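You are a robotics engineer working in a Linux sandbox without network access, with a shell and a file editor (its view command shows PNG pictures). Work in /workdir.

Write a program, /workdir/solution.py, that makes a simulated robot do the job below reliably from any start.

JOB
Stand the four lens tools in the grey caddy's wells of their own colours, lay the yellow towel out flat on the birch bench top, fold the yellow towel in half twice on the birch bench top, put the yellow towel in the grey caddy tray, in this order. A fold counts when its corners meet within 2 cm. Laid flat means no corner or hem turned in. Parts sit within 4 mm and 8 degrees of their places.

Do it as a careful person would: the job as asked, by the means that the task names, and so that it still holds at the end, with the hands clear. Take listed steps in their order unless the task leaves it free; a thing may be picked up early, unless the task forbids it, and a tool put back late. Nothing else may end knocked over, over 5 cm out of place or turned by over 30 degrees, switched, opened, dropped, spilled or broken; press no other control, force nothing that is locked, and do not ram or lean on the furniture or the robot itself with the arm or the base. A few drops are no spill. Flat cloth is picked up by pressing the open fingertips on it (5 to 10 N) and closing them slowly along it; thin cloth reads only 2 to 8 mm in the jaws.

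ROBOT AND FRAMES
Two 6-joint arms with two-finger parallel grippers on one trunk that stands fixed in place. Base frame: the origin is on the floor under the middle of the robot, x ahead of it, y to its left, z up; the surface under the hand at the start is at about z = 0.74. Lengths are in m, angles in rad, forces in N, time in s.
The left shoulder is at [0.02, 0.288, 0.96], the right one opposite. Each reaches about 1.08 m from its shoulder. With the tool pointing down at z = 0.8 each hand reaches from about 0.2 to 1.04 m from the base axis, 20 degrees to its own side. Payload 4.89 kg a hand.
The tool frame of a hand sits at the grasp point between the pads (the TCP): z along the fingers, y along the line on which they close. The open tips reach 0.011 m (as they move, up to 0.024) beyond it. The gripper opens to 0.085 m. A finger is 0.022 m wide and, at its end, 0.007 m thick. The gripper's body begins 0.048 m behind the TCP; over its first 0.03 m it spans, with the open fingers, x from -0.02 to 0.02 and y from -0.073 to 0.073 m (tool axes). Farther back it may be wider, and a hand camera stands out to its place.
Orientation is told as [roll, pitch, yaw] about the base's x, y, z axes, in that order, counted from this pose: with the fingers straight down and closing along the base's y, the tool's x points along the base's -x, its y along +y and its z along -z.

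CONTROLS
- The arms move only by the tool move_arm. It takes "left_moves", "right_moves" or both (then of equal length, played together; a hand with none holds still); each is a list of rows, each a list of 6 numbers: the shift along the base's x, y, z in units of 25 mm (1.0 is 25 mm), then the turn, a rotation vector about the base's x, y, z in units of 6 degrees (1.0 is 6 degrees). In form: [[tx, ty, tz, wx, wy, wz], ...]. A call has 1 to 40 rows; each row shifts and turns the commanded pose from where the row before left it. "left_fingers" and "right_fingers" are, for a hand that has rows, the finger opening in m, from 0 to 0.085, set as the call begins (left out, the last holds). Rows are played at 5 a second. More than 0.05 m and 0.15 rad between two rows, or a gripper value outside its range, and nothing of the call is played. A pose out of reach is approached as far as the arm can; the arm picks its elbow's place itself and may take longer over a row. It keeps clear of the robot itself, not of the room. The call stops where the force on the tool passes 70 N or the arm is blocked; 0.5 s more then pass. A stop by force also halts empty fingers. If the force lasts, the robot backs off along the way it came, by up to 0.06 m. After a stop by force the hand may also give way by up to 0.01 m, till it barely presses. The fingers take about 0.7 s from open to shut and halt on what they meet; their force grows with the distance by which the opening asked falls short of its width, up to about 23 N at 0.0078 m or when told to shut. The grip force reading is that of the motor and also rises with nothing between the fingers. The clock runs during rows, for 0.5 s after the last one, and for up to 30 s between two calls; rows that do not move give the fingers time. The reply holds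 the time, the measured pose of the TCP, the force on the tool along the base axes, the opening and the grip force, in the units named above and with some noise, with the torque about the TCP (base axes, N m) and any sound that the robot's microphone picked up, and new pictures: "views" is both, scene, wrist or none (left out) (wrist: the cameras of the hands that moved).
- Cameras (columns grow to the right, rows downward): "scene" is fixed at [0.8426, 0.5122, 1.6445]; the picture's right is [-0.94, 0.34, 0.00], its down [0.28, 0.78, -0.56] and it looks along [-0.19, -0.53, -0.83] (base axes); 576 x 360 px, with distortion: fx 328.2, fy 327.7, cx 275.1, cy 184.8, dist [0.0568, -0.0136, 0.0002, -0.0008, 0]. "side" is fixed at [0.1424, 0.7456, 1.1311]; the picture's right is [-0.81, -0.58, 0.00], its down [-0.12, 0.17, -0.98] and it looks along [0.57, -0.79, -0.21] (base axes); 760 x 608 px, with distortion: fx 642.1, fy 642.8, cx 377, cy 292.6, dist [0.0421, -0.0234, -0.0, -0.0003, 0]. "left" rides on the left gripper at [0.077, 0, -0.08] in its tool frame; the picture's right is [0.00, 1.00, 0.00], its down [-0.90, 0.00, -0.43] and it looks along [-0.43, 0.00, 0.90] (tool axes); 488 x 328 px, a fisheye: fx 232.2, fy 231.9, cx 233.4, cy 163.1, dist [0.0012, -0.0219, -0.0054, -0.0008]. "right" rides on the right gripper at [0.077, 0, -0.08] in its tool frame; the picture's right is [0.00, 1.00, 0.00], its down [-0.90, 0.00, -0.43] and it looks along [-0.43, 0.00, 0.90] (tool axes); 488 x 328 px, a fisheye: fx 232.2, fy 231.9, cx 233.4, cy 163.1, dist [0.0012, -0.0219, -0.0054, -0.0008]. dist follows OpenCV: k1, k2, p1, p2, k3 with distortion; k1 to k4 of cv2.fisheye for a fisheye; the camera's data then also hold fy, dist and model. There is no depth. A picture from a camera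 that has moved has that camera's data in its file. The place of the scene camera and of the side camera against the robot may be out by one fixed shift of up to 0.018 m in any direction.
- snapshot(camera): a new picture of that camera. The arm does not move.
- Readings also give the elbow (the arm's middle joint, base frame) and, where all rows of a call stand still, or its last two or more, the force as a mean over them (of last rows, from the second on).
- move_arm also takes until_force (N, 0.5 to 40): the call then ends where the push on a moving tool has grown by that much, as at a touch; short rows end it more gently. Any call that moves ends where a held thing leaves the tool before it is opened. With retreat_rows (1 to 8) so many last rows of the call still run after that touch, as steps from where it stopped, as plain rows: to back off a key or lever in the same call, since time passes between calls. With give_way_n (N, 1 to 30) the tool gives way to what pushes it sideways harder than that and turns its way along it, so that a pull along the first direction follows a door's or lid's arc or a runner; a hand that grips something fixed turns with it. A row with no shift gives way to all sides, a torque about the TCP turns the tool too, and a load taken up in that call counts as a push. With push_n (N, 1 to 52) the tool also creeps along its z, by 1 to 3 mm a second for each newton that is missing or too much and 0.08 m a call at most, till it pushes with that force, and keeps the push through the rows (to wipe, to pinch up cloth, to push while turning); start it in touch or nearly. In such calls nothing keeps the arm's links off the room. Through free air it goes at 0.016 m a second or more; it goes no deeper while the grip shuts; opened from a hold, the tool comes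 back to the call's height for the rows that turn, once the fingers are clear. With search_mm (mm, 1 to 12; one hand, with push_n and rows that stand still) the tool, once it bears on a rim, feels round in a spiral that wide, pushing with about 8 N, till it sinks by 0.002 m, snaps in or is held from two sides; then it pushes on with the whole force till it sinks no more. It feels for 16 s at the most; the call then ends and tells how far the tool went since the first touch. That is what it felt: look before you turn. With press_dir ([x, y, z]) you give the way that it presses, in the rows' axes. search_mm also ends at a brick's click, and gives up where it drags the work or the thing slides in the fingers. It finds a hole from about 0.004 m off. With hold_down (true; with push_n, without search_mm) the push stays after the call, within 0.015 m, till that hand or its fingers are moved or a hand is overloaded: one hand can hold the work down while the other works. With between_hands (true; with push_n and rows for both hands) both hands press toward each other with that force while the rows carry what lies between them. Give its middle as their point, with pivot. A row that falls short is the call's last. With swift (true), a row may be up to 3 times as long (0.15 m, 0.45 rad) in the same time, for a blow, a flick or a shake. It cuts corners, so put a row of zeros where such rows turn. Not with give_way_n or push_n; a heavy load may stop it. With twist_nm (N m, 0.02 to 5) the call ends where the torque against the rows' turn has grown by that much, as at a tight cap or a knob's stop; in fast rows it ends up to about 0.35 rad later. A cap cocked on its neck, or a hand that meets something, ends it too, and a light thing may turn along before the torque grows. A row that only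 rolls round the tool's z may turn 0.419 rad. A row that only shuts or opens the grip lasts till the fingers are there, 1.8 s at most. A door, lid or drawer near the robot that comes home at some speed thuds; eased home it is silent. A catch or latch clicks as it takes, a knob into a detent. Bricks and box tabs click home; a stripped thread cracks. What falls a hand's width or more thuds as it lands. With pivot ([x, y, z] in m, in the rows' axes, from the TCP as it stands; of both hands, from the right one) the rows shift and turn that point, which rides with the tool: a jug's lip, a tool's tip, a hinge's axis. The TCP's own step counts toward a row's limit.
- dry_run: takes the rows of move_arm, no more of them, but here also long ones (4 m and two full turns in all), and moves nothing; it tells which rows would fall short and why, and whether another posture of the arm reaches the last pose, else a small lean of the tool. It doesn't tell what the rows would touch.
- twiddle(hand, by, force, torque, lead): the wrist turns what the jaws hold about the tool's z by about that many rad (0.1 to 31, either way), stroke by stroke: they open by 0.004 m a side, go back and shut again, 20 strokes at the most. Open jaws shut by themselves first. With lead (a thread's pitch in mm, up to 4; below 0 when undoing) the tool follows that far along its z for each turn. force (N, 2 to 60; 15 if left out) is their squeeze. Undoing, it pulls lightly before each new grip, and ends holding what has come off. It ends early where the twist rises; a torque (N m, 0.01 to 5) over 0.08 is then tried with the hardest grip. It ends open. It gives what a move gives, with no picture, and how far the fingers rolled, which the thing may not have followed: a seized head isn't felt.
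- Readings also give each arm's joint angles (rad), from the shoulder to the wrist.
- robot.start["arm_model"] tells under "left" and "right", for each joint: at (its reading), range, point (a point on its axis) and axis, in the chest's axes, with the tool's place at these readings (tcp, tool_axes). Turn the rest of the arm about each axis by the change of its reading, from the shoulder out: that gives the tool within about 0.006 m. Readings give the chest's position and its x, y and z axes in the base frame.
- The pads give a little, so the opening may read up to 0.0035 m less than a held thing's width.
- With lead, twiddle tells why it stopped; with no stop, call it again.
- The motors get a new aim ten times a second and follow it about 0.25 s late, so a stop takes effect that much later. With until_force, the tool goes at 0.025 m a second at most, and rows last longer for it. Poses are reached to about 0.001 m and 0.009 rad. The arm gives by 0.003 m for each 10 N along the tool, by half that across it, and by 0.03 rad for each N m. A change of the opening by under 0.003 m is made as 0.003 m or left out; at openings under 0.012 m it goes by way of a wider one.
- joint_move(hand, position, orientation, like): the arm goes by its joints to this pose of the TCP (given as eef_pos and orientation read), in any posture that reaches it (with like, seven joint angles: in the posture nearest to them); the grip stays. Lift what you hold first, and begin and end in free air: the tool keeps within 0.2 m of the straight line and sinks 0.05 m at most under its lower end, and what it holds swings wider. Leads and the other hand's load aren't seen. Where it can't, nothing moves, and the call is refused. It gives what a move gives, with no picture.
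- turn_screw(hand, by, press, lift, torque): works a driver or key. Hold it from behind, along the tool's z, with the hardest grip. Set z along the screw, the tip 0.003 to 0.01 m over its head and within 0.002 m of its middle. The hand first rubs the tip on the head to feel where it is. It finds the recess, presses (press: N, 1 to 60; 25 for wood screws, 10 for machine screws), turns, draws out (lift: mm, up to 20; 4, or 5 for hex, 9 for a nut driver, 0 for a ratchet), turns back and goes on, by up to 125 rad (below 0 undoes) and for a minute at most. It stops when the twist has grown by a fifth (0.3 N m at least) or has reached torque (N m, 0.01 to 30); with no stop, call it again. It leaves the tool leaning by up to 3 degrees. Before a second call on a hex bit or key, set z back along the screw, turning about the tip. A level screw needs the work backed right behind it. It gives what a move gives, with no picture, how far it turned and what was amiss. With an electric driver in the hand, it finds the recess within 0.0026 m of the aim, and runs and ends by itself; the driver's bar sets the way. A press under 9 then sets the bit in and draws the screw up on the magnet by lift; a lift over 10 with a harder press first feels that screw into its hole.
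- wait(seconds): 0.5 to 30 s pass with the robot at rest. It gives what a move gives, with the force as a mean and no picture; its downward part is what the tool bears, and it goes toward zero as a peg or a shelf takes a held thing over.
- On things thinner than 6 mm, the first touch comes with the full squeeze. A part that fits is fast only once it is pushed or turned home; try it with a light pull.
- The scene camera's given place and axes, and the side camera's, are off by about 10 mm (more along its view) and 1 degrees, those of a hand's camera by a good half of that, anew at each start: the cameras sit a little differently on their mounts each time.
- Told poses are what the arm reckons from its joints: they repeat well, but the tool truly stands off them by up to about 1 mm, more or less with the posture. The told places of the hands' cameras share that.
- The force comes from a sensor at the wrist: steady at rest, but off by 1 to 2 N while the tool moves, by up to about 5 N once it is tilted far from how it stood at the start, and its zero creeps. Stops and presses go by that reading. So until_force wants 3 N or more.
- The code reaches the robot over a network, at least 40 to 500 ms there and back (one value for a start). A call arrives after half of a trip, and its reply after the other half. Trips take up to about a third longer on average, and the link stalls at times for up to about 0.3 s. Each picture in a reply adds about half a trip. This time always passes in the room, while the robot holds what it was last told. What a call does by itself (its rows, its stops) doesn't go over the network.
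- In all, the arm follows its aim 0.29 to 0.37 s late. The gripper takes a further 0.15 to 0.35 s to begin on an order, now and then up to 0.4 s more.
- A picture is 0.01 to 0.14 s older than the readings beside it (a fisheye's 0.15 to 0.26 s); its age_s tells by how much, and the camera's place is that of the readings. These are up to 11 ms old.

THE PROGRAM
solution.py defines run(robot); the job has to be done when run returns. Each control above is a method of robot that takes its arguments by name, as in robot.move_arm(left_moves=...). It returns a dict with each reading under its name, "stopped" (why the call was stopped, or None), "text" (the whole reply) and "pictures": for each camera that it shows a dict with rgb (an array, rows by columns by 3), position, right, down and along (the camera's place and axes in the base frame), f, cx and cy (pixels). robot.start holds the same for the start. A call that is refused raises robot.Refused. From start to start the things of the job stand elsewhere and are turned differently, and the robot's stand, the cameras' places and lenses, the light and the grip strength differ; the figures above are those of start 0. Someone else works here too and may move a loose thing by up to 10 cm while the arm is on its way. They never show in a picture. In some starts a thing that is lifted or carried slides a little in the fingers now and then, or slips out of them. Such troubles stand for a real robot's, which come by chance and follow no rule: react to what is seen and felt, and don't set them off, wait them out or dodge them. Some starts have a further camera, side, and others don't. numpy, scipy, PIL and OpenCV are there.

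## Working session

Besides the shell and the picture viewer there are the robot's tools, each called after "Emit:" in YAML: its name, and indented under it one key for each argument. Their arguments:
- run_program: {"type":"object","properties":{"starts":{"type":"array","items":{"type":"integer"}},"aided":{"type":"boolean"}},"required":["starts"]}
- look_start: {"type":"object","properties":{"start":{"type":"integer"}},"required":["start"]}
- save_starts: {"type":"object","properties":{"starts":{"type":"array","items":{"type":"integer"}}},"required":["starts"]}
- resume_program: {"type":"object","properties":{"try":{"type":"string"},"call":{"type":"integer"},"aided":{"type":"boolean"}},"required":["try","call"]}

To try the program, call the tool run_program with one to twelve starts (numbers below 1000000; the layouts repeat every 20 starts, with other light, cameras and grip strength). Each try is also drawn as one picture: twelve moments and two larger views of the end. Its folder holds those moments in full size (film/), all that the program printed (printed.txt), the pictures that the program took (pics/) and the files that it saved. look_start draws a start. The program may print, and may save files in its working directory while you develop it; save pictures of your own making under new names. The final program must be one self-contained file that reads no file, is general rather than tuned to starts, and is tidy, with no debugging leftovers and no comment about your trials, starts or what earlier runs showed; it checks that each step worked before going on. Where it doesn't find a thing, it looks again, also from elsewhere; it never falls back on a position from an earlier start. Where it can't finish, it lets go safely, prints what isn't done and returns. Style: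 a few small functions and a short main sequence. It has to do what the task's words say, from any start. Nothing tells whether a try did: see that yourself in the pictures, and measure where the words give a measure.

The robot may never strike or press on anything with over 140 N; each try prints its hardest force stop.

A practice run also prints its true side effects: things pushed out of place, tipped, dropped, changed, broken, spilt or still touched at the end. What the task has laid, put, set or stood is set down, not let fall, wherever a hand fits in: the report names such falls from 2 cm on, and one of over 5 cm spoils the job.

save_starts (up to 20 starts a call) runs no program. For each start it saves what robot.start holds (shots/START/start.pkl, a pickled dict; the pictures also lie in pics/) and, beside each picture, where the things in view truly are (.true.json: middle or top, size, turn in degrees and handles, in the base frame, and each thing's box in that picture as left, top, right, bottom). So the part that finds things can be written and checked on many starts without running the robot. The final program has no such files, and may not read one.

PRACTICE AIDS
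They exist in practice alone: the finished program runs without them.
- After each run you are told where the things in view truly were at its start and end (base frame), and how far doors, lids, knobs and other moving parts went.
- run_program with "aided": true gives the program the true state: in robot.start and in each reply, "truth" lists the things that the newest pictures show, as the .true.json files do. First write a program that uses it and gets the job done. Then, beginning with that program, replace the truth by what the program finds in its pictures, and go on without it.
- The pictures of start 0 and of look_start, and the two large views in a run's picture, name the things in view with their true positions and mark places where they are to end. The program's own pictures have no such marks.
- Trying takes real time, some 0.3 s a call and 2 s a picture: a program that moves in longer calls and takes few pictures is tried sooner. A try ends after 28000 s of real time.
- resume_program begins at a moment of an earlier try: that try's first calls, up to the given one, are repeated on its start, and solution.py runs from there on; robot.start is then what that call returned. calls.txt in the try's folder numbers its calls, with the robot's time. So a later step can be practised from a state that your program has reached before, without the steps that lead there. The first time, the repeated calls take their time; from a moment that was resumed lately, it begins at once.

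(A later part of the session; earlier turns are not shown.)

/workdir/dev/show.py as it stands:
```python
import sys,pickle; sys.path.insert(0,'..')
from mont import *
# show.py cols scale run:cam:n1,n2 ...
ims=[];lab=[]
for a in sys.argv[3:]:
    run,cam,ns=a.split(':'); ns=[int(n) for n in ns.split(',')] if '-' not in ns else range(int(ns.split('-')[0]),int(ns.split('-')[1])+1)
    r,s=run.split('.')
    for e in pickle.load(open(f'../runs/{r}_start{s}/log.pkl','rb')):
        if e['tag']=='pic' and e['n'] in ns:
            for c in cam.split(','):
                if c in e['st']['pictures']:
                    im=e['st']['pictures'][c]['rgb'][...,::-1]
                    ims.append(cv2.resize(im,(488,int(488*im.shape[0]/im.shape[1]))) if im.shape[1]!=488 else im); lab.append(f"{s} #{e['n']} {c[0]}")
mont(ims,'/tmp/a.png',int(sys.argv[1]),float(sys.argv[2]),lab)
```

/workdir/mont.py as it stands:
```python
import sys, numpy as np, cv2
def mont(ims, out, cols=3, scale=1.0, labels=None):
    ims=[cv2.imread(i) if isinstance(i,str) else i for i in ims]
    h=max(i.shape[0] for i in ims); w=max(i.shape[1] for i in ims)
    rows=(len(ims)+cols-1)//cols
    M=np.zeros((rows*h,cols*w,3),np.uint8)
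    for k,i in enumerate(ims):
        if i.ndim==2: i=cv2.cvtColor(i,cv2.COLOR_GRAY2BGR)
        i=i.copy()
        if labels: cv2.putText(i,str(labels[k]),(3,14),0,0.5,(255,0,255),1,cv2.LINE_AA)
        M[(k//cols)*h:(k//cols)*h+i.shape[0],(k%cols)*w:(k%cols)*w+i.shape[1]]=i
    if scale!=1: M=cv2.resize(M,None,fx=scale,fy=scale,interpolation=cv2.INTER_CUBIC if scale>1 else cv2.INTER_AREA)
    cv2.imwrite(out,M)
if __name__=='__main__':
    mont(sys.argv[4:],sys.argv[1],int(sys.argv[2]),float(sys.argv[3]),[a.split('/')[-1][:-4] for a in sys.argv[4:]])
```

View /tmp/a.png

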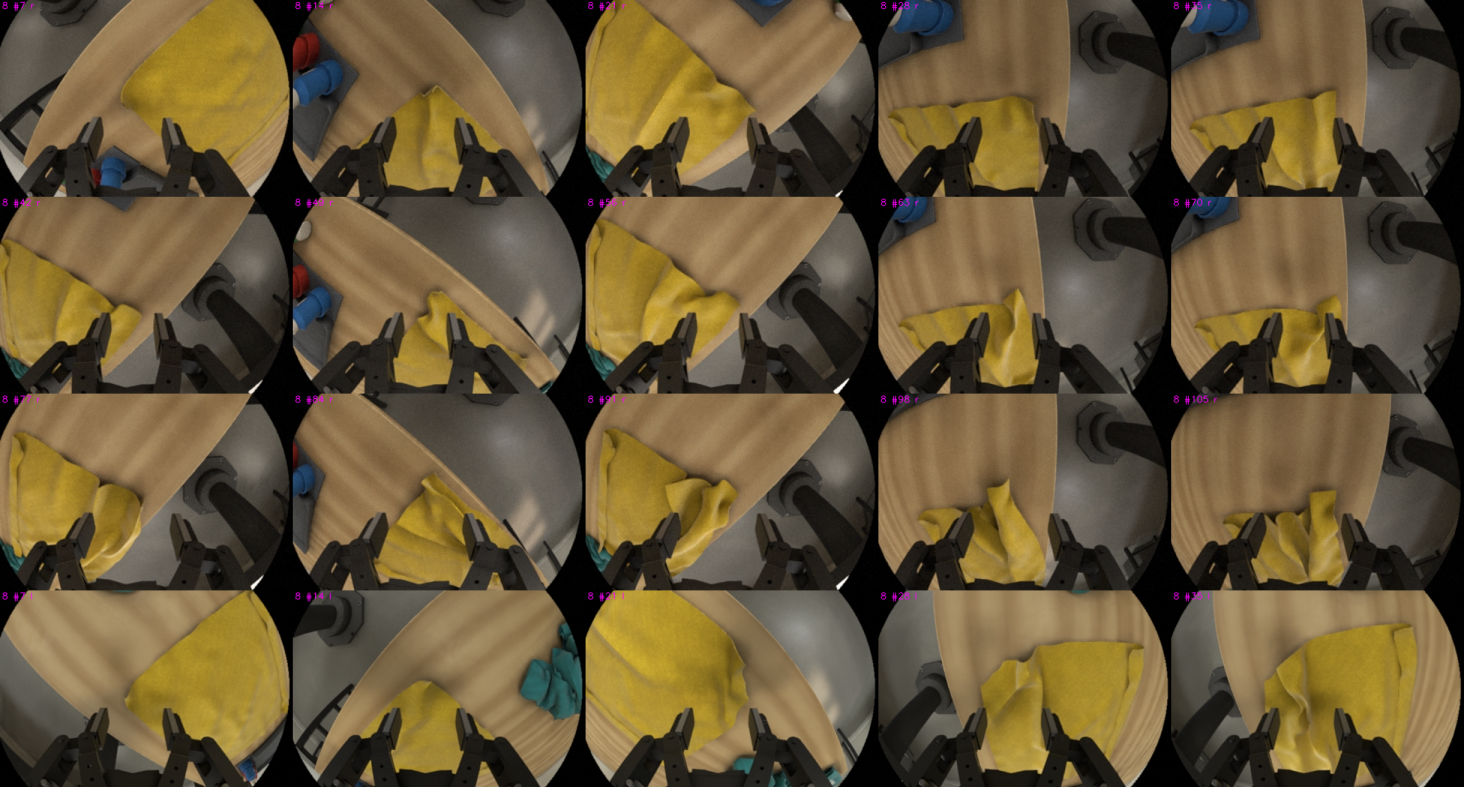

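```bash
cd /workdir/dev; cat inhand.py; python3 inhand.py 005 | head -50; grep -h -E "^calibrated|^pick|low" ../runs/005_start8/dbg.txt ../runs/005_start3/dbg.txt
```

```text
import pickle,glob,sys,numpy as np
from scipy.spatial.transform import Rotation as R
N={'orange brush':(0.020,0.781,0.055),'green swab tube':(0.027,0.78,0.062),'blue spray bottle':(0.032,0.787,0.060),'red blower':(0.040,0.796,0.067)}
for run in sorted(glob.glob('../runs/%s_start*'%sys.argv[1])):
    out={}
    for e in pickle.load(open(run+'/log.pkl','rb')):
        if e['tag']=='mounts': break
        if e['tag']!='pic' or 't' not in e['st']: continue
        st=e['st']; p=np.array(st['right_eef_pos'])
        for t in st['truth']:
            if t['name'] in N and abs(st['right_gripper_width']-N[t['name']][0])<0.005 and st['right_gripper_force']>10 and np.linalg.norm((t['centre']-p)[:2])<0.02:
                d=R.from_euler('z',-st['right_orientation'][2]).apply(t['centre']-p); d[2]-=N[t['name']][1]-0.74-N[t['name']][2]
                out.setdefault(t['name'][0],[]).append('%d,%d,%d/%d'%(*np.round(d*1e3),t['tilt']))
    print(run[-7:],' | '.join(k+' '+' '.join(v) for k,v in out.items()))
_start0 o 0,0,0/0 1,0,0/1 0,0,-1/0 | g 1,0,-1/1 1,0,-1/1 1,0,-1/1 | b 0,-1,0/0 1,0,0/0 1,0,0/0 | r 1,0,-1/0 2,0,-1/0 1,0,-1/0
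_start1 o 1,0,0/0 1,0,-1/0 2,0,0/0 | g 1,0,0/0 0,1,1/0 0,0,2/0 | b 2,0,-1/0 -1,0,-10/21 -2,1,-10/37 | r 2,0,-1/0 2,0,-1/1 3,0,-1/1
_start2 o 2,0,0/0 2,0,0/1 1,0,0/0 | g 0,0,0/1 0,1,0/0 0,0,0/0 | b -1,0,1/0 0,1,0/0 -1,1,1/0 | r 0,0,-1/0 -1,0,-2/0 0,0,-1/0
_start3 o 1,1,0/0 2,0,0/0 2,1,0/0 | g 1,1,0/0 1,0,0/0 1,0,0/0 | b 1,0,0/0 0,1,0/0 0,0,1/0 | r 0,-1,-2/0 1,0,-1/0 1,-1,-1/0
_start5 o 0,0,0/0 0,0,0/1 -1,0,0/0 | g 1,0,0/0 0,0,1/0 0,0,1/0 | b 1,0,0/0 1,-1,0/0 1,-1,1/0 | r 1,-1,-1/1 0,-1,-3/2 1,-1,-2/2
_start7 o 0,-1,-1/0 0,0,-1/0 1,0,0/0 | g -1,0,0/0 0,0,0/1 0,0,0/0 | b 0,0,0/0 0,-1,0/0 0,0,1/0 | r 0,0,-1/0 0,0,-1/0 0,0,0/0
_start8 o 3,0,0/0 3,0,0/0 3,0,0/0 | g 2,0,-1/0 2,0,0/1 2,0,0/0 | b 1,0,1/0 1,0,1/0 1,0,1/0 | r 1,0,-2/1 1,0,-2/1 0,0,-2/1
_start9 o 1,0,0/0 1,0,0/0 1,0,0/0 | g 1,0,0/1 0,0,-1/1 0,0,0/0 | b 1,0,1/0 1,0,1/0 1,0,1/0 | r 1,1,-1/0 1,0,-1/0 1,0,-1/0
calibrated right 16 [-0.0098, -0.0108, 0.0081, 0.0055, 0.0019, -0.0027, 0.7032, -0.1511, 0.0041] 0.0941 0.8108
calibrated left 9 [0.001, -0.0154, 0.0041, 0.0015, -0.0005, -0.02, 0.7047, -0.1507, 0.0041] 0.0776 0.8888
pick orange 0 [0.5953, -0.0826] [0.0002, 0.0012] 0.736142098903656
   low [0.5955, -0.0827] 0.7248753905296326
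pick green 0 [0.6337, -0.2882] [-0.002, -0.001] 0.3684086799621582
   low [0.6337, -0.2877] 0.4179420471191406
pick blue 0 [0.6147, -0.1844] [-0.0008, 0.0] 0.5371573567390442
   low [0.6141, -0.1846] 0.4587109684944153
pick red 0 [0.5789, 0.1464] [0.0006, 0.0003] 0.8695493936538696
   low [0.579, 0.1459] 0.7861363291740417
calibrated right 15 [0.0036, 0.0054, 0.0018, 0.0013, -0.0071, 0.0016, 0.6542, -0.1504, -0.0003] 0.1076 0.5711
calibrated left 9 [-0.0017, 0.002, 0.0024, 0.0031, 0.0055, -0.0036, 0.6541, -0.1492, -0.0003] 0.131 0.3403
pick orange 30 [0.5736, -0.0999] [0.0, -0.0005] 0.6537811756134033
   low [0.5739, -0.0997] 0.712130069732666
pick green -15 [0.5892, -0.2641] [0.0005, 0.0004] 0.3737941086292267
   low [0.5888, -0.2643] 0.3933231234550476
pick blue 0 [0.5664, -0.1951] [0.0005, -0.0005] 0.48498886823654175
   low [0.5663, -0.1951] 0.4261224567890167
pick red 0 [0.5852, -0.0233] [0.0003, -0.0002] 0.8319531083106995
   low [0.5845, -0.0237] 0.7168880701065063
```

```bash
cd /workdir/dev; sed -n 1,48p ../runs/005_start8/dbg.txt | cut -c1-170; python3 show.py 4 0.75 005.8:right:14,15,17,18,22,23,25,26,30,31,33,34,38,39,41,42
```

```text
#1 t=1.6 r=3 4 R [0.6796, -0.2495, 0.9803] [0, 0, 0] F[0.2, 0.1, 0.2] w0.0853/0 {'views': 'wrist'}
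      towel [[0.795, 0.225, 0.745], [0.88, 0.221, 0.757], [0.708, 0.121, 0.741], [0.648, 0.191, 0.741]] 0.802 0.26
#2 t=3.7 r=6 6 R [0.7661, -0.1601, 0.8796] [0, 0, 0] F[-0.3, -0.1, 0.9] w0.0853/0 {'views': 'wrist'}
#3 t=7.0 r=11 11 R [0.7062, -0.1391, 0.9001] [0, 0, -70] F[0.0, 0.4, 0.4] w0.0853/0 {'views': 'wrist'}
#4 t=10.1 r=16 11 R [0.7553, -0.1602, 0.9904] [0, 0, 0] F[-0.3, 0.5, 0.0] w0.0853/0 {'views': 'wrist'}
#5 t=13.4 r=21 12 R [0.7054, -0.1791, 0.9008] [0, 0, 80] F[0.2, 0.1, 0.6] w0.0853/0 {'views': 'wrist'}
calibrated right 16 [-0.0098, -0.0108, 0.0081, 0.0055, 0.0019, -0.0027, 0.7032, -0.1511, 0.0041] 0.0941 0.8108
#6 t=18.3 r=29 10 R [0.6034, -0.3512, 0.9894] [0, 0, 0] F[0.6, 0.0, -0.3] w0.0853/0 {}
#7 t=21.1 r=33 10 L [0.763, -0.0112, 0.9603] [0, 0, 0] F[0.0, 0.3, -0.3] w0.0853/0 {'views': 'wrist'}
#8 t=23.6 r=38 8 L [0.7235, -0.0507, 0.8898] [0, 0, -45] F[-0.3, 0.2, 0.4] w0.0853/0 {'views': 'wrist'}
#9 t=26.3 r=42 9 L [0.7233, -0.0711, 0.9004] [0, 0, -100] F[-0.5, 0.1, -0.3] w0.0853/0 {'views': 'wrist'}
calibrated left 9 [0.001, -0.0154, 0.0041, 0.0015, -0.0005, -0.02, 0.7047, -0.1507, 0.0041] 0.0776 0.8888
#10 t=31.8 r=50 14 L [0.4986, 0.481, 1.0098] [0, 0, 0] F[-0.3, -0.2, -0.2] w0.0853/0 {}
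#11 t=33.6 r=54 5 R [0.6031, -0.2305, 0.9402] [0, 0, 0] F[0.0, -0.2, 0.5] w0.0853/0 {'views': 'wrist'}
#12 t=36.1 r=58 7 R [0.6031, -0.0315, 0.9401] [0, 0, 0] F[0.0, -0.6, -0.1] w0.0853/0 {'views': 'wrist'}
tools {'orange': (array([ 0.59513155, -0.08375155]), 0.7839747667312622), 'green': (array([ 0.63572688, -0.2871407 ]), 0.4357497990131378), 'blue': (array([ 0.61553012, -
#13 t=38.8 r=62 4 R [0.5951, -0.0837, 0.8852] [0, 0, 1] F[0.0, 0.0, 0.0] w0.0359/0 {'views': 'wrist', 'right_fingers': 0.036}
pick orange 0 [0.5953, -0.0826] [0.0002, 0.0012] 0.736142098903656
#14 t=40.9 r=66 6 R [0.5955, -0.0823, 0.8247] [0, 0, 0] F[-0.3, 0.1, 0.1] w0.0356/0 {'views': 'wrist'}
   low [0.5955, -0.0827] 0.7248753905296326
#15 t=43.1 r=70 6 R [0.5951, -0.0821, 0.7949] [0, 0, 0] F[-0.3, 0.1, 0.9] w0.0356/0 {'views': 'wrist', 'until_force': 6}
#16 t=44.8 r=73 1 R [0.5951, -0.0821, 0.795] [0, 0, 0] F[-0.5, 0.0, 1.0] w0.0197/35 {'views': 'wrist', 'right_fingers': 0.0}
place orange 0 0.036
#17 t=48.1 r=80 12 R [0.7044, -0.2392, 0.8312] [0, 0, -1] F[-0.1, 0.5, -0.4] w0.0197/34 {'views': 'wrist'}
#18 t=49.2 r=82 1 R [0.7034, -0.2397, 0.8283] [0, 0, 0] F[-0.4, 0.4, 0.0] w0.0197/35 {}
#19 t=50.7 r=85 9 R [0.7034, -0.2397, 0.8209] [0, 0, 0] F[-0.6, 0.3, 1.9] w0.0197/35 {'views': 'wrist', 'until_force': 4} stopped in row 4 (right hand): the force on the 
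#20 t=52.2 r=88 1 R [0.7033, -0.2397, 0.8209] [0, 0, 0] F[-0.3, 0.2, 0.9] w0.0324/0 {'right_fingers': 0.032}
#21 t=53.8 r=91 4 R [0.7029, -0.2382, 0.8852] [0, 0, 0] F[0.0, 0.7, -0.3] w0.0324/0 {'views': 'wrist'}
   placed [-0.0056, -0.0011] 0.5080208778381348
#22 t=55.5 r=94 4 R [0.6363, -0.2878, 0.8848] [0, 0, 0] F[0.0, 0.4, 0.2] w0.0435/0 {'views': 'wrist', 'right_fingers': 0.043}
pick green 0 [0.6337, -0.2882] [-0.002, -0.001] 0.3684086799621582
#23 t=57.5 r=98 5 R [0.6333, -0.288, 0.8324] [0, 0, 0] F[0.4, 0.5, -0.2] w0.0435/0 {'views': 'wrist'}
   low [0.6337, -0.2877] 0.4179420471191406
#24 t=59.8 r=102 7 R [0.6338, -0.2878, 0.8025] [0, 0, 0] F[0.2, 0.1, 0.8] w0.0435/0 {'views': 'wrist', 'until_force': 6}
#25 t=62.2 r=106 1 R [0.6338, -0.288, 0.8025] [0, 0, 0] F[0.1, 0.1, 0.7] w0.0265/34 {'views': 'wrist', 'right_fingers': 0.0}
place green -45 0.036
#26 t=65.3 r=113 11 R [0.7037, -0.1871, 0.8372] [0, 0, -45] F[0.1, -0.1, 0.1] w0.0265/34 {'views': 'wrist'}
#27 t=66.4 r=115 1 R [0.7038, -0.187, 0.8352] [0, 0, -45] F[-0.3, 0.1, 0.6] w0.0265/34 {}
#28 t=68.0 r=118 9 R [0.7029, -0.1875, 0.8283] [0, 0, -45] F[-0.1, 0.3, 1.1] w0.0265/35 {'views': 'wrist', 'until_force': 4} stopped in row 4 (right hand): the force on t
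#29 t=69.5 r=120 1 R [0.7029, -0.1875, 0.8283] [0, 0, -45] F[-0.1, 0.4, 0.6] w0.0392/0 {'right_fingers': 0.039}
#30 t=71.1 r=123 4 R [0.7035, -0.1872, 0.8845] [0, 0, -45] F[-0.3, 0.2, 0.0] w0.0392/0 {'views': 'wrist'}
   placed [-0.0045, 0.0] 0.32534196972846985
#31 t=73.6 r=127 8 R [0.6155, -0.1842, 0.8855] [0, 0, 0] F[0.2, 0.6, 0.3] w0.0481/0 {'views': 'wrist', 'right_fingers': 0.048}
pick blue 0 [0.6147, -0.1844] [-0.0008, 0.0] 0.5371573567390442
#32 t=75.6 r=130 5 R [0.6145, -0.1844, 0.8301] [0, 0, 0] F[-0.2, -0.2, 0.0] w0.0481/0 {'views': 'wrist'}
   low [0.6141, -0.1846] 0.4587109684944153
#33 t=77.9 r=135 7 R [0.6141, -0.1845, 0.7994] [0, 0, 0] F[0.0, 0.1, 0.7] w0.0481/0 {'views': 'wrist', 'until_force': 6}
#34 t=79.6 r=140 1 R [0.6142, -0.1845, 0.7996] [0, 0, 0] F[0.1, -0.3, 0.9] w0.0316/35 {'views': 'wrist', 'right_fingers': 0.0}
```

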